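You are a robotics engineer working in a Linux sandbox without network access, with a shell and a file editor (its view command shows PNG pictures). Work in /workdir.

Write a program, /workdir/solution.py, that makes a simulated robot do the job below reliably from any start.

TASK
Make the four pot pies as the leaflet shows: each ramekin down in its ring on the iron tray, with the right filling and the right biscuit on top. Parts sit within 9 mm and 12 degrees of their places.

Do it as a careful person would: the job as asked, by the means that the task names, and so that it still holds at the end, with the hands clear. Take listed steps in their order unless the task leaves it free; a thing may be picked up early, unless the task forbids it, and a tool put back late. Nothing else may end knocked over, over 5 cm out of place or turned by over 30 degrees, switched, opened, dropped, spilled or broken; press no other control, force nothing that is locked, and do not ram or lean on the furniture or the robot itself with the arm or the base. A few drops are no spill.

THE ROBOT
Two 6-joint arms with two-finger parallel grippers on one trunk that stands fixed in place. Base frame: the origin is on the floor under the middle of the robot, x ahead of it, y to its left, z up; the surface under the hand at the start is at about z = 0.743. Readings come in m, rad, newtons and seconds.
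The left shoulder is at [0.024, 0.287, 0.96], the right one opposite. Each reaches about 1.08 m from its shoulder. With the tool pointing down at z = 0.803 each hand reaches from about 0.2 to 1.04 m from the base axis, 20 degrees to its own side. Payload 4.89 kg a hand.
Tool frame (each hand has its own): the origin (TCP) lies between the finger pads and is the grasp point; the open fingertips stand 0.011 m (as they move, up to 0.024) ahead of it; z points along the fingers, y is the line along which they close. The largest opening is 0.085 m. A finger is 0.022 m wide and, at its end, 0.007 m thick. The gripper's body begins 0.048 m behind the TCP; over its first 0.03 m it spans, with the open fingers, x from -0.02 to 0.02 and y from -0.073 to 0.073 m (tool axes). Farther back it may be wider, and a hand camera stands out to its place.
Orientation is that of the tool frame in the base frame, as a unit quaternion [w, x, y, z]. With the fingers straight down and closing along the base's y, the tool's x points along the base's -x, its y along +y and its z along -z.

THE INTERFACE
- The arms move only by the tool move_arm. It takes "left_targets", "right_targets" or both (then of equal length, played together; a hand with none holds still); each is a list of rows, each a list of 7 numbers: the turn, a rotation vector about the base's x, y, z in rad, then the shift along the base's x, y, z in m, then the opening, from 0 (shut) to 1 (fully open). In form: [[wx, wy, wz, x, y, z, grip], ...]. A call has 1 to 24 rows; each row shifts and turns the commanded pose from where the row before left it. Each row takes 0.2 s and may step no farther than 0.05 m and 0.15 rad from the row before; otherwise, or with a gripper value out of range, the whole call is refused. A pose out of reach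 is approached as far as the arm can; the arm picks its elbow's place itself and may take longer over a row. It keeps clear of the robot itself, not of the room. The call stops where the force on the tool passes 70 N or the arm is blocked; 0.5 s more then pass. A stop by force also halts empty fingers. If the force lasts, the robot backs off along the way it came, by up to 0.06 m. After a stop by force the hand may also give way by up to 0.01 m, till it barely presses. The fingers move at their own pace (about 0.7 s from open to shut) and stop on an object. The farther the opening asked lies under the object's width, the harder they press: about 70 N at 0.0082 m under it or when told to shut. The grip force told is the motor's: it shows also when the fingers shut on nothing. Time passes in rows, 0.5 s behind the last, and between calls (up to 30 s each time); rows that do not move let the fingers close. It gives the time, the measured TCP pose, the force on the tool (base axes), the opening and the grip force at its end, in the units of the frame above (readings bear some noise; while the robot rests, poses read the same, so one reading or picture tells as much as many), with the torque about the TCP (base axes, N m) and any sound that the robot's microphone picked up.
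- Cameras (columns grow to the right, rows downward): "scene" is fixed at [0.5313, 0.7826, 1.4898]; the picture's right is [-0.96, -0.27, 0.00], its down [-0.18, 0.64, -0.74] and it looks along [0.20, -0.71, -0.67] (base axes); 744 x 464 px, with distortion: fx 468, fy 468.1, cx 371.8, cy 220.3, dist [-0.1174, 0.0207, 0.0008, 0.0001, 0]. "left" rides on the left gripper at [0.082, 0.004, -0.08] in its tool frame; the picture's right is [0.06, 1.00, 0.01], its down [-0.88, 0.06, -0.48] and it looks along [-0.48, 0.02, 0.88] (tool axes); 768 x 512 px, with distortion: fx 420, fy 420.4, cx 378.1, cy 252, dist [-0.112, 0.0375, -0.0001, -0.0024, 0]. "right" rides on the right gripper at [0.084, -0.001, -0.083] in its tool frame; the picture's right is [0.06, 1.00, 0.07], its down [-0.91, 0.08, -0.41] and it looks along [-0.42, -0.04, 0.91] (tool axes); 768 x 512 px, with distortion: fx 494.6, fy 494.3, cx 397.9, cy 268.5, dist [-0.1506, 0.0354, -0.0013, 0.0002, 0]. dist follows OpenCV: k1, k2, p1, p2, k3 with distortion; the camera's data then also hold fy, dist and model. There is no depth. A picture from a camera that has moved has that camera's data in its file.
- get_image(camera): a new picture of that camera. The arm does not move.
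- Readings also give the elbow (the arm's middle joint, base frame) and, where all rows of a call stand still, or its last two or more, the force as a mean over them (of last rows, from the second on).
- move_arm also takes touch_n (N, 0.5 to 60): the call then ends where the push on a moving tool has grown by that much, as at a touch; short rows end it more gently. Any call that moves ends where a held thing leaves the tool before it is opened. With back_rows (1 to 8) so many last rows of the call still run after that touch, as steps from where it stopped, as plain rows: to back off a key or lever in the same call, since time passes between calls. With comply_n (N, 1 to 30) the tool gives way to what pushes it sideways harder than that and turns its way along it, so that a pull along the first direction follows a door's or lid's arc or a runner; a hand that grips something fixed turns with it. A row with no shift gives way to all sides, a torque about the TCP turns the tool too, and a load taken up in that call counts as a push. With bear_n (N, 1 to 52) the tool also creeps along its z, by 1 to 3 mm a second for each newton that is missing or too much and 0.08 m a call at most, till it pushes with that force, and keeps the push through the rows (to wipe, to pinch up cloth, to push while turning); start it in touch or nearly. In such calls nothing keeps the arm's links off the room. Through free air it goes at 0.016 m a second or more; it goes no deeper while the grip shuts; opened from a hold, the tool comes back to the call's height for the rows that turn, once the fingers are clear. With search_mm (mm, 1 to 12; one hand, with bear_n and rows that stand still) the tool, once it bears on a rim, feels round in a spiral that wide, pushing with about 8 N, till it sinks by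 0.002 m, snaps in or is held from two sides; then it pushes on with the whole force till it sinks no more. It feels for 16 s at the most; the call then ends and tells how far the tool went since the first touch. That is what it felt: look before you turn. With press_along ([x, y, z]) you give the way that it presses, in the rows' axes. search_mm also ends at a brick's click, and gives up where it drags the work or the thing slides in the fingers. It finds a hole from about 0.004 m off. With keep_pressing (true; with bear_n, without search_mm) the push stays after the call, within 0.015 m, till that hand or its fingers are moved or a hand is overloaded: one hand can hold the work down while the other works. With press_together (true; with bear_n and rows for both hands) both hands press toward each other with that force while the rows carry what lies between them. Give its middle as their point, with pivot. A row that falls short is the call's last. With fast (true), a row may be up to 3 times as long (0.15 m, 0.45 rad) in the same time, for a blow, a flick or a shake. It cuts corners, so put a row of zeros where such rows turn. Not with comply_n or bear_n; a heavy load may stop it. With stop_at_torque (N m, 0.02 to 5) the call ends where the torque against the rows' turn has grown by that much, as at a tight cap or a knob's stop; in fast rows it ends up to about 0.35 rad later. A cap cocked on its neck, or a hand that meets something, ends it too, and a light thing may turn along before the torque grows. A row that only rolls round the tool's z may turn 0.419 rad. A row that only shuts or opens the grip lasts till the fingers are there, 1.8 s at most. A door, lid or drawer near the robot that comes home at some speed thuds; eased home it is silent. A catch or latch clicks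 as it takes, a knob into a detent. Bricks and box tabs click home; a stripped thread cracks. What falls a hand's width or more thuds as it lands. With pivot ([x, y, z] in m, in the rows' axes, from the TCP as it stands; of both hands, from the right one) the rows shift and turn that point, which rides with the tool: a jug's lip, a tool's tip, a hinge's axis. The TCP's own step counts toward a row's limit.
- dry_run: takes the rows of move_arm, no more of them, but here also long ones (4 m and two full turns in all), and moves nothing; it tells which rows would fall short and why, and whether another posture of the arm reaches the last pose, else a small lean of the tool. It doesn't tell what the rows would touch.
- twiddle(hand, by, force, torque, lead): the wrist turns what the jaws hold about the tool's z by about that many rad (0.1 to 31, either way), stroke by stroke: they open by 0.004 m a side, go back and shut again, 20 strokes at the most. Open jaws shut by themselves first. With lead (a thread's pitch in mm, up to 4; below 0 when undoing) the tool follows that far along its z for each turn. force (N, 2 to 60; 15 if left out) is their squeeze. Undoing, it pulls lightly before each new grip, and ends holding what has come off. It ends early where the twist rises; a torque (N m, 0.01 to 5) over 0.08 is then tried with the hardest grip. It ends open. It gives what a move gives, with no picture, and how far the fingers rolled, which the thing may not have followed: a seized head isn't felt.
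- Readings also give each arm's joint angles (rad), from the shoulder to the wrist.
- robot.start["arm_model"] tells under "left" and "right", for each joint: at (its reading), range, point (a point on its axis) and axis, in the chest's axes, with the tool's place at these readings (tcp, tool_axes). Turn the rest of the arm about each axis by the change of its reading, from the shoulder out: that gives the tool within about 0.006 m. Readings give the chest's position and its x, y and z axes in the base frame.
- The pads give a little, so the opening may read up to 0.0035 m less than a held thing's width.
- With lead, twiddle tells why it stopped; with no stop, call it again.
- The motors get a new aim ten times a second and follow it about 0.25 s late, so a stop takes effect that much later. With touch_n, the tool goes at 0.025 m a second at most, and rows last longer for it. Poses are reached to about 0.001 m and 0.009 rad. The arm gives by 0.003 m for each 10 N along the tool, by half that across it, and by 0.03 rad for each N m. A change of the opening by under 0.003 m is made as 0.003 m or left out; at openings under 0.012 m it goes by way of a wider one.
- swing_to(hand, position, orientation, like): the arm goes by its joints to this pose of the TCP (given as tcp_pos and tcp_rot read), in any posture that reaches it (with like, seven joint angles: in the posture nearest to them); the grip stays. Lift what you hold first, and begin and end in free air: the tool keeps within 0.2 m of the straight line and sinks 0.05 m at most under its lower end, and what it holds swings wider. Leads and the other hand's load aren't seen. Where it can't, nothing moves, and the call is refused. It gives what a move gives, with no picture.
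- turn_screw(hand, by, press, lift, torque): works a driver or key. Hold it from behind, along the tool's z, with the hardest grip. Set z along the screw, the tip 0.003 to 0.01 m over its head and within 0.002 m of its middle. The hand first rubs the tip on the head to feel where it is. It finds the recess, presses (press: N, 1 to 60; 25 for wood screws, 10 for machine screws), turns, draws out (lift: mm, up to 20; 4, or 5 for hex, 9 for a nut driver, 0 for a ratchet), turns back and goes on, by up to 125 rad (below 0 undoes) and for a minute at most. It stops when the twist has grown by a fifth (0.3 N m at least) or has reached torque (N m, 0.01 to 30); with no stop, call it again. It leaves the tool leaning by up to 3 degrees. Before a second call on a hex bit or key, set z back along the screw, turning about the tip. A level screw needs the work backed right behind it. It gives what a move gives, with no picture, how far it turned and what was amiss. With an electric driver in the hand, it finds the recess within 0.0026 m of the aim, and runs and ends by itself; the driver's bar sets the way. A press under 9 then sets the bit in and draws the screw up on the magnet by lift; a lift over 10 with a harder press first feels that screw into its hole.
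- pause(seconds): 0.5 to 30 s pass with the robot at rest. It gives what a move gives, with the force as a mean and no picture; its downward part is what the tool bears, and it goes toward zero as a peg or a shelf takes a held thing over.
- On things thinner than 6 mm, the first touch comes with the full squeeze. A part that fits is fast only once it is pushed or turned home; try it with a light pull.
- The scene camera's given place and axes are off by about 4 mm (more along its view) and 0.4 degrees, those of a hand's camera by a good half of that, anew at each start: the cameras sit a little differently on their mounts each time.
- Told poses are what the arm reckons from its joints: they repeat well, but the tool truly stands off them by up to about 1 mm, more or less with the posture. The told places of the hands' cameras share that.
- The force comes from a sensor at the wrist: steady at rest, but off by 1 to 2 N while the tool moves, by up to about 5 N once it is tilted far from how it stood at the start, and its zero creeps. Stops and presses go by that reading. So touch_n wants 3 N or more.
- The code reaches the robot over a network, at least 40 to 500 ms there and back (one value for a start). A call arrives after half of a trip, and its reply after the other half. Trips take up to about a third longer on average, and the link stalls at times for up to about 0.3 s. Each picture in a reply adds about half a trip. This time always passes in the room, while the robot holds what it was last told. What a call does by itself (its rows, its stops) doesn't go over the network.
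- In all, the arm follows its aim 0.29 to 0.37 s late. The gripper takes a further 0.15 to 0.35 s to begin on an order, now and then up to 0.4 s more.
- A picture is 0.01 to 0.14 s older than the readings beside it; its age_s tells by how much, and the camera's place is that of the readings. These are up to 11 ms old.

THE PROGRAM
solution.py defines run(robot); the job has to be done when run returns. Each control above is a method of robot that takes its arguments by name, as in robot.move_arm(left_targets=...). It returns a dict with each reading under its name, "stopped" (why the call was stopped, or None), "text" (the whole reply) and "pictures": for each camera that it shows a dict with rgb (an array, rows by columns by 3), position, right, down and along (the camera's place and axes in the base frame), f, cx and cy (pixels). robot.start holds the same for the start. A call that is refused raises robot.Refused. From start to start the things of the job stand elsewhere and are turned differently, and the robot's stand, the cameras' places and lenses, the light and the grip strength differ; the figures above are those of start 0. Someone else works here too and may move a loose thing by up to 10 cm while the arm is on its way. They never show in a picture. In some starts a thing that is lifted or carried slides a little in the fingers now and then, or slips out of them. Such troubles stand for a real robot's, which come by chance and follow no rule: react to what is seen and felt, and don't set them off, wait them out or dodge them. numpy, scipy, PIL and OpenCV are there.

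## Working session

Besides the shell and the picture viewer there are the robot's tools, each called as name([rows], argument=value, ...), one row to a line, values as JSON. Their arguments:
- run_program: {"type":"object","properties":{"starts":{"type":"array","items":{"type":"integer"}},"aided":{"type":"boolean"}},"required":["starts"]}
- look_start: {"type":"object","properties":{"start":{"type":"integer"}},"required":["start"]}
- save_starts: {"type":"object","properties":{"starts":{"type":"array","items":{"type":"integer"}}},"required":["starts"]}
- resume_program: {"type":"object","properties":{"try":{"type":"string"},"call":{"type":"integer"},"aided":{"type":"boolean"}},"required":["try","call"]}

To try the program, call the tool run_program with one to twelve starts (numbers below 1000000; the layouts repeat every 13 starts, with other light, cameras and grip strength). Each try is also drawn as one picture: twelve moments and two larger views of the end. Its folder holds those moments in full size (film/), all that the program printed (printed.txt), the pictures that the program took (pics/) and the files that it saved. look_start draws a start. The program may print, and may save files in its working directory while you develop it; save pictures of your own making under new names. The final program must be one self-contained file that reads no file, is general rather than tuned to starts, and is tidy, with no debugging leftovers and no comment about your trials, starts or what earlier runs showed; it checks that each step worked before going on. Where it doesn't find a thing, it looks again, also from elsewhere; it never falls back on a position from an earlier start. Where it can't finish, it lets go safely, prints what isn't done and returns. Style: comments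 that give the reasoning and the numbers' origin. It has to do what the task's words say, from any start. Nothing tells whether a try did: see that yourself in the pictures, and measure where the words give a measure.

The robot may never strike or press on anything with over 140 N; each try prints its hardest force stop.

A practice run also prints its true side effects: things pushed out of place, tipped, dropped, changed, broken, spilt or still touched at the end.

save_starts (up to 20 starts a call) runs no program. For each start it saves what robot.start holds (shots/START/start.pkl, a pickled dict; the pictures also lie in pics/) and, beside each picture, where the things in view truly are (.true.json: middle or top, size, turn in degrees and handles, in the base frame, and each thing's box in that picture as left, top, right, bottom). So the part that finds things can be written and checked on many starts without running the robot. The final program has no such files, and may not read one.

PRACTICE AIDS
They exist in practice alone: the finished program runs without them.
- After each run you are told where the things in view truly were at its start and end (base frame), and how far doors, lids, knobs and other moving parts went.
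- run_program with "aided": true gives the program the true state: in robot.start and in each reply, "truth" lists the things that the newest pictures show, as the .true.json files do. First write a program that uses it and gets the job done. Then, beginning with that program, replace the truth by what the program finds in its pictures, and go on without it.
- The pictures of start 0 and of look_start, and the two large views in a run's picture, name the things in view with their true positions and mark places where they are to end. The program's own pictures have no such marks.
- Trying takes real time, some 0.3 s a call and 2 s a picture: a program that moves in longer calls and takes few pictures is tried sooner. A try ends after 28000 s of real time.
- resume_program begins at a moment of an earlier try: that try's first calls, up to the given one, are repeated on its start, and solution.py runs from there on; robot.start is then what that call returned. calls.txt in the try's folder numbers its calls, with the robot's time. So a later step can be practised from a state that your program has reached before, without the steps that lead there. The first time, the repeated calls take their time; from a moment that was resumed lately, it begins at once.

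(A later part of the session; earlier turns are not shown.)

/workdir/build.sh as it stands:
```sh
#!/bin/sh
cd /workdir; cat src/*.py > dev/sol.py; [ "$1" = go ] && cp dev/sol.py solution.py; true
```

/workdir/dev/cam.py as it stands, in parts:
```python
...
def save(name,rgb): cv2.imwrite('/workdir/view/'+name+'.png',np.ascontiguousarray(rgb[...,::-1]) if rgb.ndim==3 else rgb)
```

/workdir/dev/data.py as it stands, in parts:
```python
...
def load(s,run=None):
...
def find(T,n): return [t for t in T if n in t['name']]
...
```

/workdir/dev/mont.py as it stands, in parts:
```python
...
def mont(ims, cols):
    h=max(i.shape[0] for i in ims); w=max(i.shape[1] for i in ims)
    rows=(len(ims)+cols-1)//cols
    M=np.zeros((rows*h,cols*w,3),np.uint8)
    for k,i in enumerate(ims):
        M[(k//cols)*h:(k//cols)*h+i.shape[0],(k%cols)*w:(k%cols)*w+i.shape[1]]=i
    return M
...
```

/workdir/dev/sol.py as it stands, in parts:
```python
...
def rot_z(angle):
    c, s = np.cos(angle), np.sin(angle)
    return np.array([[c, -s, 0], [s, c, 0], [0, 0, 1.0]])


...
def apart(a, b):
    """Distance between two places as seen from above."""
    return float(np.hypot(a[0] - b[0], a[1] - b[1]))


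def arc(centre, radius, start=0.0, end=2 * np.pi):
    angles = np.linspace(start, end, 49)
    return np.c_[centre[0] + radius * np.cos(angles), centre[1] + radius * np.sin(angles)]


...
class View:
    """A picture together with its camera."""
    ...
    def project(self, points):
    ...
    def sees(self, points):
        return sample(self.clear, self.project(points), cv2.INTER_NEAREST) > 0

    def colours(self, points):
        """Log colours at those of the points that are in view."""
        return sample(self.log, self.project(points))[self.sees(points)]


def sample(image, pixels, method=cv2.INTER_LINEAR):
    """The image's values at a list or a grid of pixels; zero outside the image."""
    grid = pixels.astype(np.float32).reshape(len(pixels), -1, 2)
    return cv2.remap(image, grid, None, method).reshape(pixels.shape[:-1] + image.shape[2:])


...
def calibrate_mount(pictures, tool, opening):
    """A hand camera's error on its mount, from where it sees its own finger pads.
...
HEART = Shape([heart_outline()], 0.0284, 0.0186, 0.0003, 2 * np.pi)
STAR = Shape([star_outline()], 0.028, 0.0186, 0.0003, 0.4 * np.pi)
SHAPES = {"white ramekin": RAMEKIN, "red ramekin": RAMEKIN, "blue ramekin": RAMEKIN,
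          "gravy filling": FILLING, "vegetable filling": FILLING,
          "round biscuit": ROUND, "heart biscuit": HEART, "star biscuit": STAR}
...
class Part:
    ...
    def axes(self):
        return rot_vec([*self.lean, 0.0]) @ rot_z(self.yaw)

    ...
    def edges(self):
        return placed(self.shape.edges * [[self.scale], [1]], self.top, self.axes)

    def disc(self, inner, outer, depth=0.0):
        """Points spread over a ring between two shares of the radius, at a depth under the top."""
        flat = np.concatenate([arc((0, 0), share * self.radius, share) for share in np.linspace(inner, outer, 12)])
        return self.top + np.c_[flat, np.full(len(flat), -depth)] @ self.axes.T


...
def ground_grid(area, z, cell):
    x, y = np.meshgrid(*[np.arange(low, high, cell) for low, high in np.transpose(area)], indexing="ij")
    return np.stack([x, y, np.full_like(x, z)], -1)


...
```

```bash
cd /workdir && cat src/20_kit.py && cat dev/data.py dev/t_find.py dev/xbase.py dev/collect.py dev/cam.py dev/mont.py
```

```text
# ---------------------------------------------------------------- the kit

# Sizes are those of the kit with 74 mm ramekins, measured in hand camera pictures.
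# A kit is larger or smaller as a whole; its scale is taken from the tray.

def heart_outline():
    """Two lobes and a point along -y, about the middle of the smallest circle round it."""
    right = np.r_[[[0.0, -0.0283]], arc((0.0115, 0.0073), 0.0148, -0.71, 2.46)]
    return np.r_[right, right[-2::-1] * [-1, 1]]


def star_outline():
    """Five rounded points, one of them along +y."""
    notch = 0.0163 * heading(0.3 * np.pi)[:2]
    point = np.r_[[notch], arc((0.0, 0.025), 0.003, 0.47, np.pi - 0.47)]
    return np.concatenate([point @ rot_z(0.4 * np.pi * k)[:2, :2].T for k in range(5)] + [[notch]])


class Shape:
    """What all parts of one sort have in common."""

    def __init__(self, outlines, radius, height, rounding, period=None):
        """rounding is how far the visible edge lies under the top; period is the turn after
        which the part looks the same again, None if it is round."""
        self.edges = np.concatenate([trace(outline, 70, -rounding) for outline in outlines])
        self.radius, self.height, self.period = radius, height, period


RAMEKIN = Shape([arc((0, 0), 0.0369), arc((0, 0), 0.0338)], 0.0371, 0.0413, 0.0006)
FILLING = Shape([arc((0, 0), 0.02725)], 0.0275, 0.0273, 0.0013)
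ROUND = Shape([arc((0, 0), 0.0261)], 0.0268, 0.0186, 0.0003)
HEART = Shape([heart_outline()], 0.0284, 0.0186, 0.0003, 2 * np.pi)
STAR = Shape([star_outline()], 0.028, 0.0186, 0.0003, 0.4 * np.pi)
SHAPES = {"white ramekin": RAMEKIN, "red ramekin": RAMEKIN, "blue ramekin": RAMEKIN,
          "gravy filling": FILLING, "vegetable filling": FILLING,
          "round biscuit": ROUND, "heart biscuit": HEART, "star biscuit": STAR}

RAMEKIN_FLOOR = 0.005
TRAY_FLOOR = 0.005
BOARD_THICKNESS = 0.008
# Ring middles in the tray's axes (x through the handles), as the leaflet shows them from
# above: back left, back right, front left, front right.
RINGS = np.array([[x, y, TRAY_FLOOR] for y in (0.0496, -0.0496) for x in (-0.0523, 0.0523)])
TRAY_HALF = np.array([0.1126, 0.1049])


def tray_edges():
    """The outline of the plate, halfway up its side, and of the two handle bars."""
    corner = 0.0306
    plate = np.concatenate([arc((TRAY_HALF - corner) * signs, corner, k * np.pi / 2, (k + 1) * np.pi / 2)
                            for k, signs in enumerate([(1, 1), (-1, 1), (-1, -1), (1, -1)])])
    bars = [trace([[x, -0.025], [x, 0.025]], 6, 0.0205) for x in (-0.1455, -0.1385, 0.1385, 0.1455)]
    return np.concatenate([trace(np.r_[plate, plate[:1]], 140, 0.0024)] + bars)


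TRAY_EDGES = tray_edges()


@dataclass(eq=False)
class Tray:
    foot: np.ndarray  # middle of its underside, so foot[2] is the table's height
    yaw: float
    scale: float

    def ring(self, index):
        return self.foot + rot_z(self.yaw) @ RINGS[index] * self.scale


@dataclass(eq=False)
class Part:
    shape: Shape
    scale: float
    top: np.ndarray  # middle of its top face or rim
    yaw: float = 0.0
    lean: np.ndarray = field(default_factory=lambda: np.zeros(2))  # turn about the base's x and y
    name: str = None
    support: float = 0.0  # share of its outline that the pictures bear out

    @property
    def axes(self):
        return rot_vec([*self.lean, 0.0]) @ rot_z(self.yaw)

    @property
    def radius(self):
        return self.shape.radius * self.scale

    @property
    def height(self):
        return self.shape.height * self.scale

    @property
    def slant(self):
        return float(np.linalg.norm(self.lean))

    def edges(self):
        return placed(self.shape.edges * [[self.scale], [1]], self.top, self.axes)

    def disc(self, inner, outer, depth=0.0):
        """Points spread over a ring between two shares of the radius, at a depth under the top."""
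        flat = np.concatenate([arc((0, 0), share * self.radius, share) for share in np.linspace(inner, outer, 12)])
        return self.top + np.c_[flat, np.full(len(flat), -depth)] @ self.axes.T


# ---------------------------------------------------------------- finding the kit

# The table in front of the robot, as far as the arms can work on it or touch things on it.
WORK_AREA = np.array([[0.5, -0.8], [1.2, 0.8]])
ROUGH_TABLE_Z = 0.743  # from the robot's data sheet, good to a centimetre or so
CELL = 0.00125  # of the top views: about one pixel of a picture taken from survey height


def ground_grid(area, z, cell):
    x, y = np.meshgrid(*[np.arange(low, high, cell) for low, high in np.transpose(area)], indexing="ij")
    return np.stack([x, y, np.full_like(x, z)], -1)


def top_view(view, grid):
    """The picture's log colours on a regular grid of points, and where these are in view."""
    coarse = 8  # projecting every eighth point and interpolating is as exact and much faster
    rows, columns = (np.arange(-1, n // coarse + 2) * coarse + (coarse - 1) / 2 for n in grid.shape[:2])
    points = (grid[0, 0] + rows[:, None, None] * (grid[1, 0] - grid[0, 0])
              + columns[:, None] * (grid[0, 1] - grid[0, 0]))
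    pixels = cv2.resize(view.project(points).astype(np.float32), None, fx=coarse, fy=coarse)
    pixels = pixels[coarse:coarse + grid.shape[0], coarse:coarse + grid.shape[1]]
    return sample(view.log, pixels), sample(view.clear, pixels, cv2.INTER_NEAREST)


def peaks(score, floor, spacing, most):
    """Indices of the highest local maxima of a map that lie above floor."""
    tops = np.argwhere((score == ndimage.maximum_filter(score, spacing)) & (score > floor))
    return sorted(map(tuple, tops), key=lambda index: -score[index])[:most]


def edge_field(views, grid):
    """Edge directions on a level plane, averaged over the views.

    Directions are kept as doubled angles, so that dark-to-light and light-to-dark agree, and
    strength saturates, so that a pale biscuit on pale wood counts like anything else. Edges
    that lie at another height fall on other cells in each view and average out.
    """
    total = np.zeros(grid.shape[:2] + (2,), np.float32)
    count = np.zeros(grid.shape[:2], np.float32)
    for view in views:
        image, seen = top_view(view, grid)
        seen = cv2.erode(seen, None) > 0
        if not seen.any():
            continue
        gx, gy = cv2.Sobel(image, -1, 0, 1)[seen], cv2.Sobel(image, -1, 1, 0)[seen]
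        xx, yy, xy = (gx * gx).sum(1), (gy * gy).sum(1), (gx * gy).sum(1)
        grain = 4 * np.median(xx + yy) + 0.005
        total[seen] += np.c_[xx - yy, 2 * xy] / (xx + yy + grain)[:, None]
        count += seen
    return total / np.maximum(count, 1)[..., None]


def outline_score(directions, edges):
    """For each cell, how well an outline centred there runs along the edges (at most 1)."""
    cells = np.round(edges[:, 0, :2] / CELL).astype(int)
    half = np.abs(cells).max() + 2
    tx, ty = edges[:, 1, 0], edges[:, 1, 1]
    kernel = np.zeros((2 * half + 1, 2 * half + 1, 2), np.float32)
    np.add.at(kernel, tuple(cells.T + half), np.c_[ty * ty - tx * tx, -2 * tx * ty] / len(edges))
    kernel = cv2.GaussianBlur(kernel, (0, 0), 0.6)
    return sum(cv2.filter2D(directions[..., k], -1, kernel[..., k], borderType=cv2.BORDER_CONSTANT)
               for k in range(2))


def fit_part(views, part, spans=(0.002, 0.0015, 0.001, 0.001)):
    """The part moved so that its outline lies on the pictures' edges."""
    def posed(x):
        return replace(part, top=x[:3], yaw=x[3], lean=x[4:])

    doubt = [0.005, 0.005, 0.003, 0.2 if part.shape.period else 1e-6, 0.05, 0.05]
    x, support, in_view = fit_edges(views, lambda x: posed(x).edges(),
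                                    [*part.top, part.yaw, *part.lean], doubt, spans)
    return replace(posed(x), support=support if in_view > 0.5 else 0.0)


def name_part(views, part):
    """Tell a part by its outline and colours; None if the colours fit no part of that outline.

    Colours are compared only within the part, in each picture by itself, which cancels both the
    light and the camera's cast.
    """
    votes = []
    for view in views:
        face = view.colours(part.disc(0.1, 0.8 if part.shape.period is None else 0.45))
        if len(face) < 200:
            continue
        if part.shape is RAMEKIN:  # all are white inside
            rim = view.colours(part.disc(0.94, 0.965))
            red, _, blue = np.median(rim, 0) - np.median(face, 0) if len(rim) else np.zeros(3)
            votes.append("red" if red - blue > 0.42 else "blue" if red - blue < -0.25 else "white")
            continue
        red, green, blue = (face - np.percentile(face, 30, axis=0)).T
        hue = red - green - np.median(red - green)
        peas, carrots, chicken = np.mean(hue < -0.2), np.mean(hue > 0.25), np.mean(green > 0.35)
        votes.append("vegetable" if carrots > 0.05 and peas > 0.03 and chicken < 0.2 else
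                     "gravy" if peas > 0.1 and chicken > 0.1 else
                     "plain" if peas + carrots < 0.04 else "other")
    colour = max(votes, key=votes.count, default="other")
    if part.shape is RAMEKIN:
        return f"{colour} ramekin" if votes else None
    if colour == "plain":
        return {HEART: "heart biscuit", STAR: "star biscuit"}.get(part.shape, "round biscuit")
    return f"{colour} filling" if colour != "other" and part.shape.period is None else None


def find_parts(views, shapes, scale, area, floors):
    """All parts of these shapes that stand in the area on one of these heights, best first."""
    found = []
    fields = {}
    for shape, floor in itertools.product(shapes, floors):
        z = floor + shape.height * scale
        if z not in fields:
            grid = ground_grid(area, z, CELL)
            fields[z] = grid, edge_field(views, grid)
        grid, directions = fields[z]
        # Steps of 8 degrees leave a point of the star at most 2 mm off.
        yaws = np.arange(0, shape.period, np.radians(8)) if shape.period else [0.0]
        score, best_yaw = np.zeros((2,) + grid.shape[:2])
        for yaw in yaws:
            turned = outline_score(directions, Part(shape, scale, np.zeros(3), yaw).edges())
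            best_yaw[turned > score] = yaw
            score = np.maximum(score, turned)
        for index in peaks(score, max(0.25, 0.5 * score.max()), 15, 10):
            part = Part(shape, scale, grid[index], best_yaw[index])
            facing = [view for view in views if view.sees(part.edges()[:, 0]).mean() > 0.6]
            facing = sorted(facing, key=lambda view: apart(view.position, part.top))[:8]
            if len(facing) >= min(2, len(views)):
                part = fit_part(facing, part)
                part.name = name_part(facing, part) if part.support > 0.65 else None
                if SHAPES.get(part.name) is shape:
                    found.append(part)
    parts = []
    for part in sorted(found, key=lambda part: -part.support):
        if not any(same_place(part, other) for other in parts):
            parts.append(part)
    return parts


def same_place(a, b):
    """Whether two sightings must be of one thing. Food and a ramekin can share a place."""
    return (a.shape is RAMEKIN) == (b.shape is RAMEKIN) and apart(a.top, b.top) < 1.2 * a.radius


def fit_tray(views, tray, spans, size_doubt=1e-6):
    """The tray moved onto the pictures' edges, and the share of its outline they bear out."""
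    def model(x):
        return placed(TRAY_EDGES * [[x[4]], [1]], x[:3], rot_z(x[3]))

    x, support, in_view = fit_edges(views, model, [*tray.foot, tray.yaw, tray.scale],
                                    [0.02, 0.02, 0.2 * size_doubt, 0.2, size_doubt], spans)
    return Tray(x[:3], x[3], x[4]), support if in_view > 0.25 else 0.0


def find_tray(views):
    """The tray is a dark patch on a lighter ground whose outline fits; None if there is none."""
    cell = 0.005
    grid = ground_grid(WORK_AREA, ROUGH_TABLE_Z, cell)
    tops = [top_view(view, grid) for view in views]
    count = sum(seen.astype(float) for _, seen in tops)
    light = sum(image.max(2) * seen for image, seen in tops) / np.maximum(count, 1)
    light[count == 0] = np.median(light[count > 0])
    darker = ndimage.gaussian_filter(light, 0.14 / cell) - ndimage.gaussian_filter(light, 0.06 / cell)
    for index in peaks(darker, 0.1, 20, 4):
        facing = sorted((view for view in views if view.sees(grid[index] + TRAY_EDGES[:, 0]).mean() > 0.5),
                        key=lambda view: apart(view.position, grid[index]))
        if len(facing) < 2:
            continue
        rough, _ = max((fit_tray(facing[:3], Tray(grid[index], yaw, 1.03), [0.03, 0.02, 0.01, 0.005, 0.002], 0.05)
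                        for yaw in np.radians(np.arange(0, 180, 22.5))), key=lambda fit: fit[1])
        tray, support = fit_tray(facing, rough, [0.005, 0.003, 0.002, 0.002], 0.05)
        if support > 0.6:
            return tray
    return None
import glob,pickle,os
from cam import *
def load(s,run=None):
    d=run or sorted(x for x in glob.glob(f'/workdir/runs/*_start{s}') if os.path.exists(x+'/meta.pkl'))[-1]
    meta=pickle.load(open(d+'/meta.pkl','rb'))
    fs=[f for f in sorted(glob.glob(d+'/pics/*.png')) if not os.path.basename(f).startswith('000')]
    T={}
    for m,f in zip(meta,fs):
        m['pic']=loadpic(f); m['file']=f
        for t in m['truth']: T[(t['name'],tuple(np.round(t['centre'],2)))]=t
    return meta,list(T.values())
S=[13,1,2,3,4,5,6,7,8,10,11]
def views(s,calib=True,run=None):
    import sol
    meta,T=load(s,run); mounts={}
    for h in ('left','right'):
        ms=[m for m in meta if m['hand']==h and m['tag']=='survey']
        mounts[h]=sol.calibrate_mount([m['pic'] for m in ms],(ms[0]['p'],ms[0]['R']),ms[0]['w']) if calib else np.zeros(6)
    V=[]
    for m in meta:
        v=sol.View(m['pic'],(m['p'],m['R']),m['w'],mounts[m['hand']]); v.tag=m['tag']; v.hand=m['hand']; V.append(v)
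    return V,T,mounts
def find(T,n): return [t for t in T if n in t['name']]
np.set_printoptions(precision=2,suppress=True,linewidth=200)
from data import *
from sol import *
import time,sys
E={}
for s in (list(map(int,sys.argv[1:])) or S):
    V,T,mo=views(s); t=find(T,'tray')[0]; sc=t['size'][0]/0.291; z0=find(T,'board')[0]['foot_top_z'][0]
    Vs=[v for v in V if v.tag=='survey']; t0=time.time()
    tr=find_tray(Vs); t1=time.time()
    P=find_parts(Vs,[RAMEKIN,FILLING,ROUND,HEART,STAR],tr.scale,WORK_AREA,[tr.foot[2],tr.foot[2]+.008]); t2=time.time()
    print(s,'tray',((tr.foot-[*t['centre'][:2],z0])*1000).round(1),round(np.degrees(wrap(tr.yaw-np.radians(t['yaw']),np.pi)),1),round(tr.scale/sc,4),'n',len(P),'minsup',round(min(p.support for p in P),2),'t',round(t1-t0,1),round(t2-t1,1))
    def err(p,t):
        c=p.top+p.axes@[0,{HEART:-.003,STAR:.0024}.get(p.shape,0)*sc,-p.height/2]
        return [*(c-t['centre'])*1000,np.degrees(wrap(p.yaw-np.radians(t['yaw']),p.shape.period)) if p.shape.period else 0,np.degrees(p.slant)-t['tilt'],p.support]
    used=set()
    for t in T:
        if t['name'] not in SHAPES: continue
        m=[p for p in P if apart(p.top,t['centre'])<.012 and p.name==t['name']]
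        if not m: print('   MISS',t['name'],t['centre']); continue
        used.add(m[0]); E.setdefault(t['name'],[]).append(err(m[0],t))
    for p in P:
        if p not in used: print('   EXTRA',p.name,p.top.round(3).tolist(),round(p.support,2))
    for v in V:
        if v.tag in SHAPES:
            t=min(find(T,v.tag),key=lambda t:np.linalg.norm(t['centre']-v.tool[0])); c=np.array(t['centre'][:2])
            Q=[p for p in find_parts([v],[SHAPES[v.tag]],tr.scale,[c-.14,c+.14],[tr.foot[2],tr.foot[2]+.008])]
            m=[p for p in Q if p.name==v.tag and apart(p.top,c)<.012]
            if not m: print('   HOVER MISS',v.tag,[(p.name,round(apart(p.top,c),3)) for p in Q])
            else: E.setdefault('H '+v.tag,[]).append(err(m[0],t))
            for p in Q:
                if not any(apart(p.top,u['centre'])<.012 for u in find(T,p.name)): print('   HOVER EXTRA',p.name,p.top.round(3).tolist(),round(p.support,2))
for k in sorted(E):
    a=np.array(E[k]); print(f'{k:20}',a.mean(0).round(1)[:5],'sd',a.std(0).round(1)[:5],'max',np.abs(a).max(0).round(1)[:5],'sup',a[:,5].min().round(2))
import numpy as np, pickle
from scipy.spatial.transform import Rotation as Rot
np.set_printoptions(precision=4,suppress=True,linewidth=200)
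rad=np.radians
DOWN=Rot.from_quat([0,1,0,0])
def ori(yaw=0,tilt=0):
    return Rot.from_euler('z',yaw)*Rot.from_euler('y',-tilt)*DOWN
def wrap(a): return (a+np.pi)%(2*np.pi)-np.pi
def reach(name,p,yaw,tilt):
    sg=1 if name=='left' else -1
    R=ori(yaw,tilt).as_matrix(); W=np.array(p)-0.242*R[:,2]-[0.06,0.42*sg,0.96]
    h=np.arctan2(W[1],W[0])+sg*np.arcsin(0.1335/np.hypot(W[0],W[1]))
    n=np.array([-np.sin(h),np.cos(h),0]); a=np.cross(R[:,2],n); a/=np.linalg.norm(a)
    w=W-0.1*a+sg*0.1335*n
    return 0.817-np.linalg.norm(w),h
class Arm:
    def __init__(s,robot,name):
        s.r=robot; s.n=name; s.yaw=0; s.tilt=0; s.upd(robot.start); s.g=1.0
    def upd(s,d):
        s.d=d; s.p=np.array(d[s.n+'_tcp_pos']); q=d[s.n+'_tcp_rot']; s.R=Rot.from_quat([q[1],q[2],q[3],q[0]])
        s.w=d[s.n+'_grip_width']; s.f=np.array(d[s.n+'_force']); s.gf=d[s.n+'_gripper_force']; s.tq=np.array(d[s.n+'_wrist_torque'])
    def go(s,p,yaw=None,tilt=None,step=.045,quiet=False,**kw):
        yaw=s.yaw if yaw is None else yaw; tilt=s.tilt if tilt is None else tilt
        dp=np.array(p)-s.p
        n=int(max(1,np.ceil(np.linalg.norm(dp)/step),np.ceil(np.hypot(yaw-s.yaw,tilt-s.tilt)/.13)))
        rows=[]; R=s.R
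        for i in range(1,n+1):
            Rn=ori(s.yaw+(yaw-s.yaw)*i/n,s.tilt+(tilt-s.tilt)*i/n)
            rows.append([*(Rn*R.inv()).as_rotvec(),*(dp/n),s.g]); R=Rn
        for i in range(0,n,24):
            d=s.r.move_arm(**{s.n+'_targets':rows[i:i+24]},**kw)
            if d['stopped']: break
        s.upd(d); s.yaw=yaw; s.tilt=tilt
        if not quiet or d['stopped'] or np.linalg.norm(s.p-p)>.003: print(s.n,np.array(p),'->',s.p,'rot err',(s.R*ori(yaw,tilt).inv()).as_rotvec(),'F',s.f,s.tq,'w',s.w,s.gf,(d['stopped'] or '')[:80],s.extra())
        return d
    def extra(s):
        return {k:v for k,v in s.d.items() if not k.startswith(('left','right','chest','stop')) and k not in('text','truth','pictures','stopped')}
    def grip(s,w,rows=1):
        s.g=float(np.clip(w/.085,0,1))
        d=s.r.move_arm(**{s.n+'_targets':[[0]*6+[s.g]]*rows}); s.upd(d)
        print(s.n,'grip',round(w,4),'->',s.w,s.gf,'F',s.f,d['stopped'],s.extra())
    def pic(s,cam=None):
        cam=cam or s.n
        d=s.r.get_image(camera=cam); s.truth=d.get('truth'); return d['pictures'][cam]
def find(tr,name): return [t for t in tr if t['name']==name]
def show(tr,*names):
    for t in tr:
        if any(n in t['name'] for n in names): print('   T',t['name'],t['centre'],t['yaw'],t['tilt'],t['foot_top_z'])
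def tip(w):
    y=0.0376-(0.085-w)/2
    return 0.011+np.sqrt(0.05715**2-y*y)-0.043
import numpy as np, pickle
from scipy.spatial.transform import Rotation as Rot
np.set_printoptions(precision=4,suppress=True,linewidth=200)
rad=np.radians
DOWN=Rot.from_quat([0,1,0,0])
def ori(yaw=0,tilt=0):
    return Rot.from_euler('z',yaw)*Rot.from_euler('y',-tilt)*DOWN
def wrap(a): return (a+np.pi)%(2*np.pi)-np.pi
def reach(name,p,yaw,tilt):
    sg=1 if name=='left' else -1
    R=ori(yaw,tilt).as_matrix(); W=np.array(p)-0.242*R[:,2]-[0.06,0.42*sg,0.96]
    h=np.arctan2(W[1],W[0])+sg*np.arcsin(0.1335/np.hypot(W[0],W[1]))
    n=np.array([-np.sin(h),np.cos(h),0]); a=np.cross(R[:,2],n); a/=np.linalg.norm(a)
    w=W-0.1*a+sg*0.1335*n
    return 0.817-np.linalg.norm(w),h
class Arm:
    def __init__(s,robot,name):
        s.r=robot; s.n=name; s.yaw=0; s.tilt=0; s.upd(robot.start); s.g=1.0
    def upd(s,d):
        s.d=d; s.p=np.array(d[s.n+'_tcp_pos']); q=d[s.n+'_tcp_rot']; s.R=Rot.from_quat([q[1],q[2],q[3],q[0]])
        s.w=d[s.n+'_grip_width']; s.f=np.array(d[s.n+'_force']); s.gf=d[s.n+'_gripper_force']; s.tq=np.array(d[s.n+'_wrist_torque'])
    def go(s,p,yaw=None,tilt=None,step=.045,quiet=False,**kw):
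        yaw=s.yaw if yaw is None else yaw; tilt=s.tilt if tilt is None else tilt
        dp=np.array(p)-s.p
        n=int(max(1,np.ceil(np.linalg.norm(dp)/step),np.ceil(np.hypot(yaw-s.yaw,tilt-s.tilt)/.13)))
        rows=[]; R=s.R
        for i in range(1,n+1):
            Rn=ori(s.yaw+(yaw-s.yaw)*i/n,s.tilt+(tilt-s.tilt)*i/n)
            rows.append([*(Rn*R.inv()).as_rotvec(),*(dp/n),s.g]); R=Rn
        for i in range(0,n,24):
            d=s.r.move_arm(**{s.n+'_targets':rows[i:i+24]},**kw)
            if d['stopped']: break
        s.upd(d); s.yaw=yaw; s.tilt=tilt
        if not quiet or d['stopped'] or np.linalg.norm(s.p-p)>.003: print(s.n,np.array(p),'->',s.p,'rot err',(s.R*ori(yaw,tilt).inv()).as_rotvec(),'F',s.f,s.tq,'w',s.w,s.gf,(d['stopped'] or '')[:80],s.extra())
        return d
    def extra(s):
        return {k:v for k,v in s.d.items() if not k.startswith(('left','right','chest','stop')) and k not in('text','truth','pictures','stopped')}
    def grip(s,w,rows=1):
        s.g=float(np.clip(w/.085,0,1))
        d=s.r.move_arm(**{s.n+'_targets':[[0]*6+[s.g]]*rows}); s.upd(d)
        print(s.n,'grip',round(w,4),'->',s.w,s.gf,'F',s.f,d['stopped'],s.extra())
    def pic(s,cam=None):
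        cam=cam or s.n
        d=s.r.get_image(camera=cam); s.truth=d.get('truth'); return d['pictures'][cam]
def find(tr,name): return [t for t in tr if t['name']==name]
def show(tr,*names):
    for t in tr:
        if any(n in t['name'] for n in names): print('   T',t['name'],t['centre'],t['yaw'],t['tilt'],t['foot_top_z'])
def tip(w):
    y=0.0376-(0.085-w)/2
    return 0.011+np.sqrt(0.05715**2-y*y)-0.043
def run(robot):
    L=Arm(robot,'left'); R=Arm(robot,'right'); meta=[]; T={}
    def shot(A,tag):
        A.pic(); meta.append(dict(tag=tag,hand=A.n,p=A.p,R=A.R.as_matrix(),w=A.w,truth=A.truth))
        for t in A.truth: T[(t['name'],tuple(np.round(t['centre'],2)))]=t
    def park(A):
        A.go([*A.p[:2],max(A.p[2],1.0)],quiet=True); A.go([0.5,0.5 if A is L else -0.5,1.12],0,0,quiet=True)
    R.go([0.5,-0.5,1.12],quiet=True)
    for A,sg in ((L,1),(R,-1)):
        A.go([*A.p[:2],1.1],quiet=True)
        for x,y,t in [(0.72,0.56,-18),(0.72,0.32,-18),(0.70,0.08,-18),(0.80,0.08,8),(0.86,0.32,5),(0.86,0.56,5)]:
            A.go([x,y*sg,1.09],0,rad(t),quiet=True); shot(A,'survey')
        A.go([0.75,0.15*sg,1.09],rad(-10*sg),rad(30),quiet=True); shot(A,'far')
        park(A)
    TT=list(T.values()); z0=find(TT,'pastry board')[0]['foot_top_z'][0]
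    job=('ramekin','filling','biscuit','tray','board','leaflet')
    obs=[t for t in TT if not any(j in t['name'] for j in job)]
    lf=find(TT,'pot pie leaflet')[0]; tray=find(TT,'iron pie tray')[0]
    def look(A,P,dist,tag,tilts):
        sg=1 if A is L else -1
        yaw=np.arctan2(P[1]-0.42*sg,P[0]-0.06)*0.8
        for t in tilts:
            p=np.array(P)-dist*ori(yaw,rad(t)).as_matrix()[:,2]
            if reach(A.n,p,yaw,rad(t))[0]>0.02:
                A.go(p,yaw,rad(t),quiet=True); shot(A,tag); return
    for A,sg in ((L,1),(R,-1)):
        if lf['centre'][1]*sg>=0:
            yaw=rad(lf['yaw']+90); f=np.array([np.cos(yaw),np.sin(yaw),0])
            for back in (0.26,0.22):
                p=np.array(lf['centre'])-back*f+[0,0,0.16]
                while reach(A.n,p,yaw,rad(35))[0]<0.015: p-=0.01*f
                A.go(p,yaw,rad(35),quiet=True); shot(A,'leaflet')
        A.go([0.75,0.15*sg,1.05],0,0,quiet=True)
        look(A,np.array(tray['centre'])-[0.02,0,0],0.2,'tray',range(-10,35,5))
        seen=set()
        for t in sorted(TT,key=lambda t:abs(t['centre'][1])):
            c=np.array(t['centre'])
            if not any(j in t['name'] for j in job[:3]) or c[1]*sg<0 or t['name'] in seen: continue
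            if any(np.linalg.norm(c[:2]-o['centre'][:2])<0.2 and o['size'][2]>0.115 for o in obs): continue
            seen.add(t['name']); look(A,[c[0],c[1],z0+0.05],0.095,t['name'],range(0,35,5))
        park(A)
    pickle.dump(meta,open('meta.pkl','wb'))
    print([(o['name'],o['centre'][:2],o['size']) for o in obs])
import numpy as np, cv2, json, pickle
class Cam:
    def __init__(s,p):
        s.rgb=p.get('rgb'); s.pos=np.array(p['position'],float)
        s.R=np.array([p['right'],p['down'],p['along']],float)
        s.K=np.array([[p['f'],0,p['cx']],[0,p.get('fy',p['f']),p['cy']],[0,0,1.]])
        s.dist=np.array(p.get('dist',np.zeros(5)),float)
    def ray(s,uv):
        uv=np.array(uv,float).reshape(-1,1,2)
        n=cv2.undistortPointsIter(uv,s.K,s.dist,None,None,(3,30,1e-9)).reshape(-1,2)
        return np.c_[n,np.ones(len(n))]@s.R
    def onz(s,uv,z):
        r=s.ray(uv); t=(z-s.pos[2])/r[:,2]
        return s.pos+r*t[:,None]
    def proj(s,P):
        P=np.array(P,float); c=(P-s.pos)@s.R.T
        x=c[...,0]/c[...,2]; y=c[...,1]/c[...,2]; r2=x*x+y*y
        k1,k2,p1,p2,k3=s.dist
        g=1+r2*(k1+r2*(k2+r2*k3))
        xd=x*g+2*p1*x*y+p2*(r2+2*x*x); yd=y*g+p1*(r2+2*y*y)+2*p2*x*y
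        return np.stack([s.K[0,0]*xd+s.K[0,2],s.K[1,1]*yd+s.K[1,2]],-1)
def loadpic(path):
    p=json.load(open(path.replace('.png','.json')))
    p['rgb']=cv2.imread(path)[:,:,::-1].copy()
    return p
def start(s): return pickle.load(open(f'/workdir/shots/{s}/start.pkl','rb'))
def truth(s):
    T={}
    for c in ['scene','left','right']:
        for t in json.load(open(f'/workdir/shots/{s}/pics/000_{c}.true.json'))['things']:
            T[(t['name'],tuple(t['centre']))]=t
    return list(T.values())
def rect(cam,c,z,half,res=0.0005,yaw=0):
    """top view: columns along the yawed x, rows along -y"""
    n=int(round(half/res)); g=np.arange(-n,n+1)*res
    U,V=np.meshgrid(g,-g); cs,sn=np.cos(yaw),np.sin(yaw)
    P=np.stack([c[0]+cs*U-sn*V,c[1]+sn*U+cs*V,np.full_like(U,z)],-1)
    uv=cam.proj(P).astype(np.float32)
    return cv2.remap(cam.rgb,uv[...,0],uv[...,1],cv2.INTER_CUBIC)
def save(name,rgb): cv2.imwrite('/workdir/view/'+name+'.png',np.ascontiguousarray(rgb[...,::-1]) if rgb.ndim==3 else rgb)
import pickle, cv2, numpy as np, sys, json
def mont(ims, cols):
    h=max(i.shape[0] for i in ims); w=max(i.shape[1] for i in ims)
    rows=(len(ims)+cols-1)//cols
    M=np.zeros((rows*h,cols*w,3),np.uint8)
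    for k,i in enumerate(ims):
        M[(k//cols)*h:(k//cols)*h+i.shape[0],(k%cols)*w:(k%cols)*w+i.shape[1]]=i
    return M
if __name__=='__main__':
    for cam in ['scene','left','right']:
        for part,rg in enumerate([range(0,6),range(6,12),range(12,18)]):
            ims=[]
            for s in rg:
                d=pickle.load(open(f'shots/{s}/start.pkl','rb'))
                im=d['pictures'][cam]['rgb'][:,:,::-1].copy()
                cv2.putText(im,str(s),(5,25),0,1,(0,255,255),2)
                ims.append(im)
            cv2.imwrite(f'view/m_{cam}_{part}.png',mont(ims,2))
```

```bash
cd /workdir && ls runs runs/006_start1 runs/006_start1/pics && cat runs/006_start1/pics/005_left.json | head -50
```

```text
runs:
002_start1
003_start0
004_start0
005_start0
006_start1
006_start10
006_start11
006_start13
006_start2
006_start3
006_start4
006_start5
006_start6
006_start7
006_start8
006_start9

runs/006_start1:
calls.txt
film
film.png
meta.pkl
pics
printed.txt
solution.py

runs/006_start1/pics:
000_left.json
000_left.png
000_right.json
000_right.png
000_scene.json
000_scene.png
005_left.json
005_left.png
007_left.json
007_left.png
010_left.json
010_left.png
012_left.json
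012_left.png
015_left.json
015_left.png
017_left.json
017_left.png
020_left.json
020_left.png
026_right.json
026_right.png
029_right.json
029_right.png
031_right.json
031_right.png
034_right.json
034_right.png
036_right.json
036_right.png
039_right.json
039_right.png
041_right.json
041_right.png
047_left.json
047_left.png
049_left.json
049_left.png
053_left.json
053_left.png
055_left.json
055_left.png
062_right.json
062_right.png
065_right.json
065_right.png
067_right.json
067_right.png
069_right.json
069_right.png
072_right.json
072_right.png
074_right.json
074_right.png
{"position": [0.6737, 0.5582, 1.1947], "right": [0.0351, 0.9991, -0.0226], "down": [0.9817, -0.0302, 0.1877], "along": [0.1869, -0.0288, -0.9819], "f": 435.7, "cx": 381.2, "cy": 260.3, "fy": 434.8, "dist": [-0.1498, 0.0467, -0.0006, 0.0009, 0], "model": "radial", "age_s": 0.031}
```

View /workdir/start0/pics/000_scene.png

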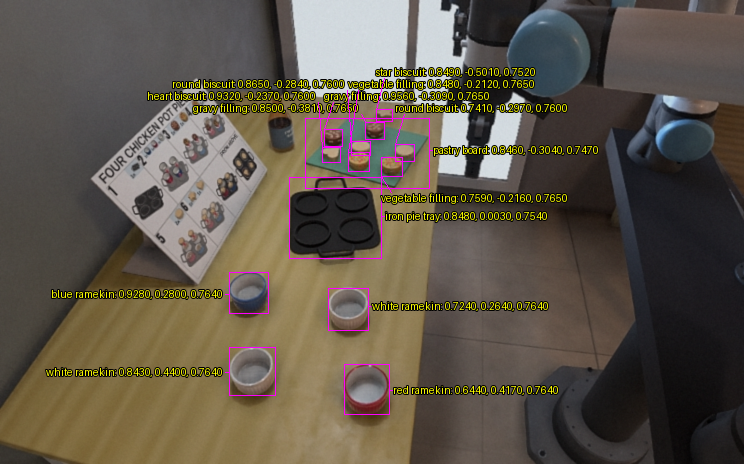

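```bash
cd /workdir && ./build.sh && cat > dev/cache.py <<'EOF'
from data import *
import pickle
def cviews(s,run=None):
    import sol
    meta,T=load(s,run)
    key='/workdir/dev/_mount_%s.pkl'%(os.path.basename(os.path.dirname(os.path.dirname(meta[0]['file']))))
    if os.path.exists(key): mounts=pickle.load(open(key,'rb'))
    else:
        mounts={}
        for h in ('left','right'):
            ms=[m for m in meta if m['hand']==h and m['tag']=='survey']
            mounts[h]=sol.calibrate_mount([m['pic'] for m in ms],(ms[0]['p'],ms[0]['R']),ms[0]['w'])
        pickle.dump(mounts,open(key,'wb'))
    V=[]
    for m in meta:
        v=sol.View(m['pic'],(m['p'],m['R']),m['w'],mounts[m['hand']]); v.tag=m['tag']; v.hand=m['hand']; V.append(v)
    return V,T,mounts
EOF
cat > dev/t_crop.py <<'EOF'
from cache import *
from sol import *
from mont import mont
ims=[]
for s in S:
    V,T,mo=cviews(s)
    for n in ['gravy','vegetable','round','heart','star']:
        t=find(T,n)[0]; c=np.array([*t['centre'][:2],t['foot_top_z'][1]])
        for tag in (lambda g:g=='survey',lambda g:n in g):
            vs=[v for v in V if tag(v.tag) and v.sees(c+np.c_[arc((0,0),.03),np.zeros(49)]).all()]
            if not vs: ims.append(np.zeros((100,100,3),np.uint8)); continue
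            v=min(vs,key=lambda v:apart(v.position,c))
            g=ground_grid([c[:2]-.04,c[:2]+.04],c[2],.0008)[:100,:100]
            ims.append(sample(v.rgb,v.project(g)))
save('a',mont(ims,10))
EOF
cd dev && python t_crop.py
```

```text
(no output)
```

View /workdir/view/a.png

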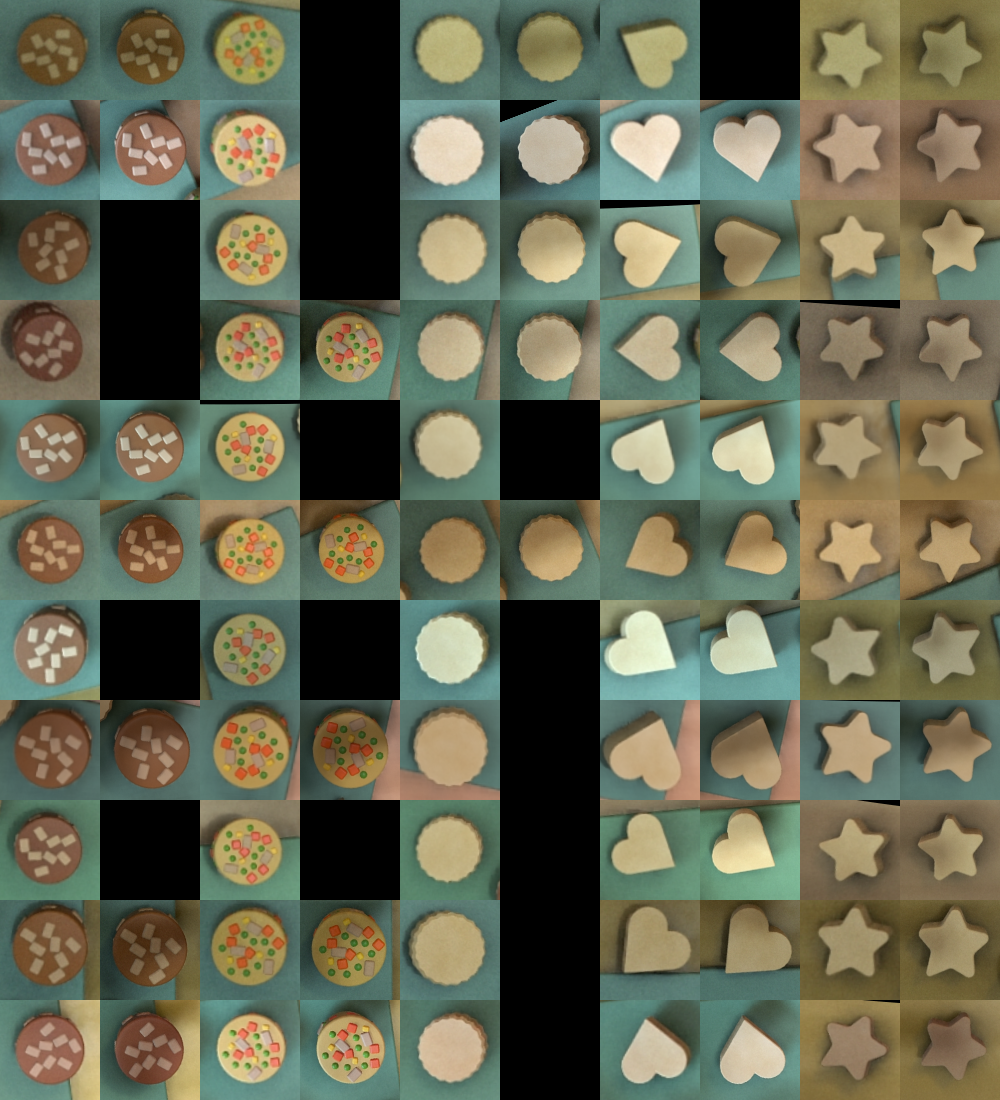

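```bash
cd /workdir && cat > dev/t_feat.py <<'EOF'
from cache import *
from sol import *
F={}
for s in S:
    V,T,mo=cviews(s); sc=find(T,'tray')[0]['size'][0]/0.291
    for t in T:
        if t['name'] not in SHAPES: continue
        p=Part(SHAPES[t['name']],sc,np.array([*t['centre'][:2],t['foot_top_z'][1]]),np.radians(t['yaw']))
        if p.shape is HEART: p.top=p.top+p.axes@[0,.003,0]
        if p.shape is STAR: p.top=p.top-p.axes@[0,.0024,0]
        for v in V:
            if v.tag in('far','leaflet') or not v.sees(p.edges()[:,0]).all() or apart(v.position,p.top)>.3: continue
            pts=p.disc(.1,.8 if p.shape.period is None else .45)
            c=v.colours(pts); xy=(pts-p.top)[:,:2]/p.radius
            A=np.c_[np.ones(len(xy)),xy]
            r=c-A@np.linalg.lstsq(A,c,rcond=None)[0]
            g=r[:,1]; h=r[:,0]-r[:,1]
            q=np.percentile(g,[10,50,90]); qh=np.percentile(h,[4,50,94])
            med=np.median(v.log[v.clear>0][::50],0); m=np.median(c,0)
            ring=np.median(v.colours(p.disc(1.15,1.3,p.height)),0)
            F.setdefault(t['name'],[]).append([q[2]-q[1],q[1]-q[0],qh[2]-qh[1],qh[1]-qh[0],m[0]-med[0],(m-med)[0]-(m-med)[2],m[0]-ring[0],m[0]-m[2]])
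print(' g90-50 g50-10 h94-50 h50-4 red-med  rb-med  red-ring  r-b')
for k in sorted(F):
    a=np.array(F[k]); print(k,len(a)); print(np.percentile(a,[0,5,50,95,100],axis=0))
EOF
cd dev && python t_feat.py
```

```text
 g90-50 g50-10 h94-50 h50-4 red-med  rb-med  red-ring  r-b
blue ramekin 35
[[ 0.07  0.1   0.01  0.01 -0.6  -0.5  -0.3  -0.12]
 [ 0.07  0.11  0.01  0.01 -0.44 -0.49 -0.26 -0.09]
 [ 0.11  0.2   0.02  0.02 -0.1  -0.32 -0.05  0.04]
 [ 0.22  0.29  0.04  0.04  0.17 -0.17  0.17  0.15]
 [ 0.26  0.29  0.05  0.05  0.21 -0.11  0.2   0.16]]
gravy filling 99
[[ 0.26  0.08  0.04  0.07 -0.27 -0.07 -0.14  0.08]
 [ 0.28  0.09  0.06  0.08 -0.13 -0.04  0.06  0.25]
 [ 0.34  0.17  0.09  0.12  0.1   0.22  0.38  0.5 ]
 [ 0.44  0.24  0.13  0.16  0.37  0.55  0.55  0.7 ]
 [ 0.51  0.25  0.15  0.2   0.44  0.7   0.67  0.78]]
heart biscuit 55
[[ 0.01  0.01  0.    0.    0.04 -0.29  0.08 -0.  ]
 [ 0.01  0.01  0.    0.    0.2  -0.15  0.41  0.1 ]
 [ 0.01  0.01  0.01  0.01  0.49  0.08  0.7   0.34]
 [ 0.02  0.02  0.01  0.01  0.68  0.31  0.83  0.51]
 [ 0.04  0.03  0.02  0.02  0.8   0.48  0.94  0.59]]
red ramekin 36
[[ 0.06  0.08  0.01  0.01 -0.64 -0.48 -0.38 -0.22]
 [ 0.06  0.09  0.02  0.01 -0.39 -0.42 -0.21 -0.1 ]
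 [ 0.13  0.2   0.03  0.02 -0.06 -0.3  -0.05  0.07]
 [ 0.23  0.36  0.05  0.04  0.2  -0.09  0.21  0.18]
 [ 0.26  0.37  0.06  0.05  0.29 -0.04  0.4   0.23]]
round biscuit 122
[[ 0.    0.    0.    0.    0.1  -0.23  0.12  0.04]
 [ 0.01  0.01  0.    0.    0.2  -0.18  0.5   0.1 ]
 [ 0.01  0.01  0.01  0.01  0.47  0.05  0.75  0.3 ]
 [ 0.04  0.04  0.01  0.01  0.72  0.34  0.89  0.48]
 [ 0.13  0.09  0.02  0.02  0.77  0.43  0.93  0.58]]
star biscuit 45
[[ 0.01  0.01  0.    0.   -0.06 -0.16 -0.02  0.24]
 [ 0.01  0.01  0.    0.    0.08 -0.12  0.11  0.25]
 [ 0.01  0.01  0.01  0.01  0.29  0.09  0.32  0.37]
 [ 0.03  0.04  0.01  0.01  0.45  0.23  0.72  0.47]
 [ 0.04  0.04  0.02  0.01  0.47  0.47  0.78  0.58]]
vegetable filling 112
[[ 0.07  0.19  0.35  0.17 -0.12 -0.03  0.04  0.27]
 [ 0.08  0.24  0.38  0.22  0.06  0.1   0.22  0.37]
 [ 0.11  0.32  0.49  0.29  0.36  0.38  0.64  0.65]
 [ 0.14  0.41  0.6   0.46  0.6   0.6   0.77  0.83]
 [ 0.17  0.43  0.64  0.51  0.72  0.77  0.97  0.96]]
white ramekin 72
[[ 0.04  0.06  0.01  0.01 -0.46 -0.51 -0.48 -0.23]
 [ 0.07  0.1   0.01  0.01 -0.39 -0.48 -0.34 -0.13]
 [ 0.11  0.21  0.02  0.02 -0.06 -0.3  -0.06  0.02]
 [ 0.18  0.36  0.05  0.03  0.21 -0.13  0.21  0.13]
 [ 0.26  0.47  0.09  0.05  0.42 -0.07  0.31  0.18]]
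```

```bash
cd /workdir && cat > dev/t_sym.py <<'EOF'
from cache import *
from sol import *
from mont import mont
acc=0;n=0
for s in S:
    V,T,mo=cviews(s); t=find(T,'tray')[0]; sc=t['size'][0]/0.291
    g=ground_grid([[-.16,-.12],[.1604,.1204]],0.005,.0005)*sc@rot_z(np.radians(t['yaw'])).T+[*t['centre'][:2],t['foot_top_z'][0]]
    for v in V:
        if apart(v.position,t['centre'])>.3 or v.tag not in('tray','survey'): continue
        px=v.project(g); im=sample(v.log,px).mean(2); ok=sample(v.clear,px,cv2.INTER_NEAREST)>0
        if ok[150:-150,80:-80].mean()<.5: continue
        im=im-np.median(im[150:-150,80:-80][ok[150:-150,80:-80]])
        acc=acc+im*ok; n=n+ok
m=(acc/np.maximum(n,1)).T
d=m-m[::-1,::-1]
save('a',np.vstack([np.clip(128+m*250,0,255),np.clip(128+d*500,0,255)]).astype(np.uint8))
# leaflets
ims=[]
for s in S[:6]:
    V,T,mo=cviews(s); t=find(T,'leaflet')[0]; print(s,t)
    v=[v for v in V if v.tag=='leaflet'][0]
    ims.append(v.rgb[::-1,::-1])
save('b',mont(ims,2))
EOF
cd dev && python t_sym.py
```

```text
13 {'name': 'pot pie leaflet', 'centre': [1.164, 0.081, 0.874], 'size': [0.416, 0.191, 0.263], 'yaw': -85.0, 'tilt': 0, 'foot_top_z': [0.743, 1.006]}
1 {'name': 'pot pie leaflet', 'centre': [1.044, 0.08, 0.862], 'size': [0.394, 0.18, 0.249], 'yaw': -87.0, 'tilt': 0, 'foot_top_z': [0.738, 0.986]}
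2 {'name': 'pot pie leaflet', 'centre': [1.115, -0.23, 0.87], 'size': [0.437, 0.201, 0.276], 'yaw': -94.0, 'tilt': 0, 'foot_top_z': [0.732, 1.008]}
3 {'name': 'pot pie leaflet', 'centre': [1.122, 0.16, 0.872], 'size': [0.429, 0.197, 0.271], 'yaw': -94.0, 'tilt': 0, 'foot_top_z': [0.736, 1.008]}
4 {'name': 'pot pie leaflet', 'centre': [1.032, 0.143, 0.869], 'size': [0.4, 0.183, 0.252], 'yaw': -89.0, 'tilt': 0, 'foot_top_z': [0.742, 0.995]}
5 {'name': 'pot pie leaflet', 'centre': [1.13, 0.172, 0.876], 'size': [0.452, 0.207, 0.286], 'yaw': -76.0, 'tilt': 0, 'foot_top_z': [0.733, 1.019]}
```

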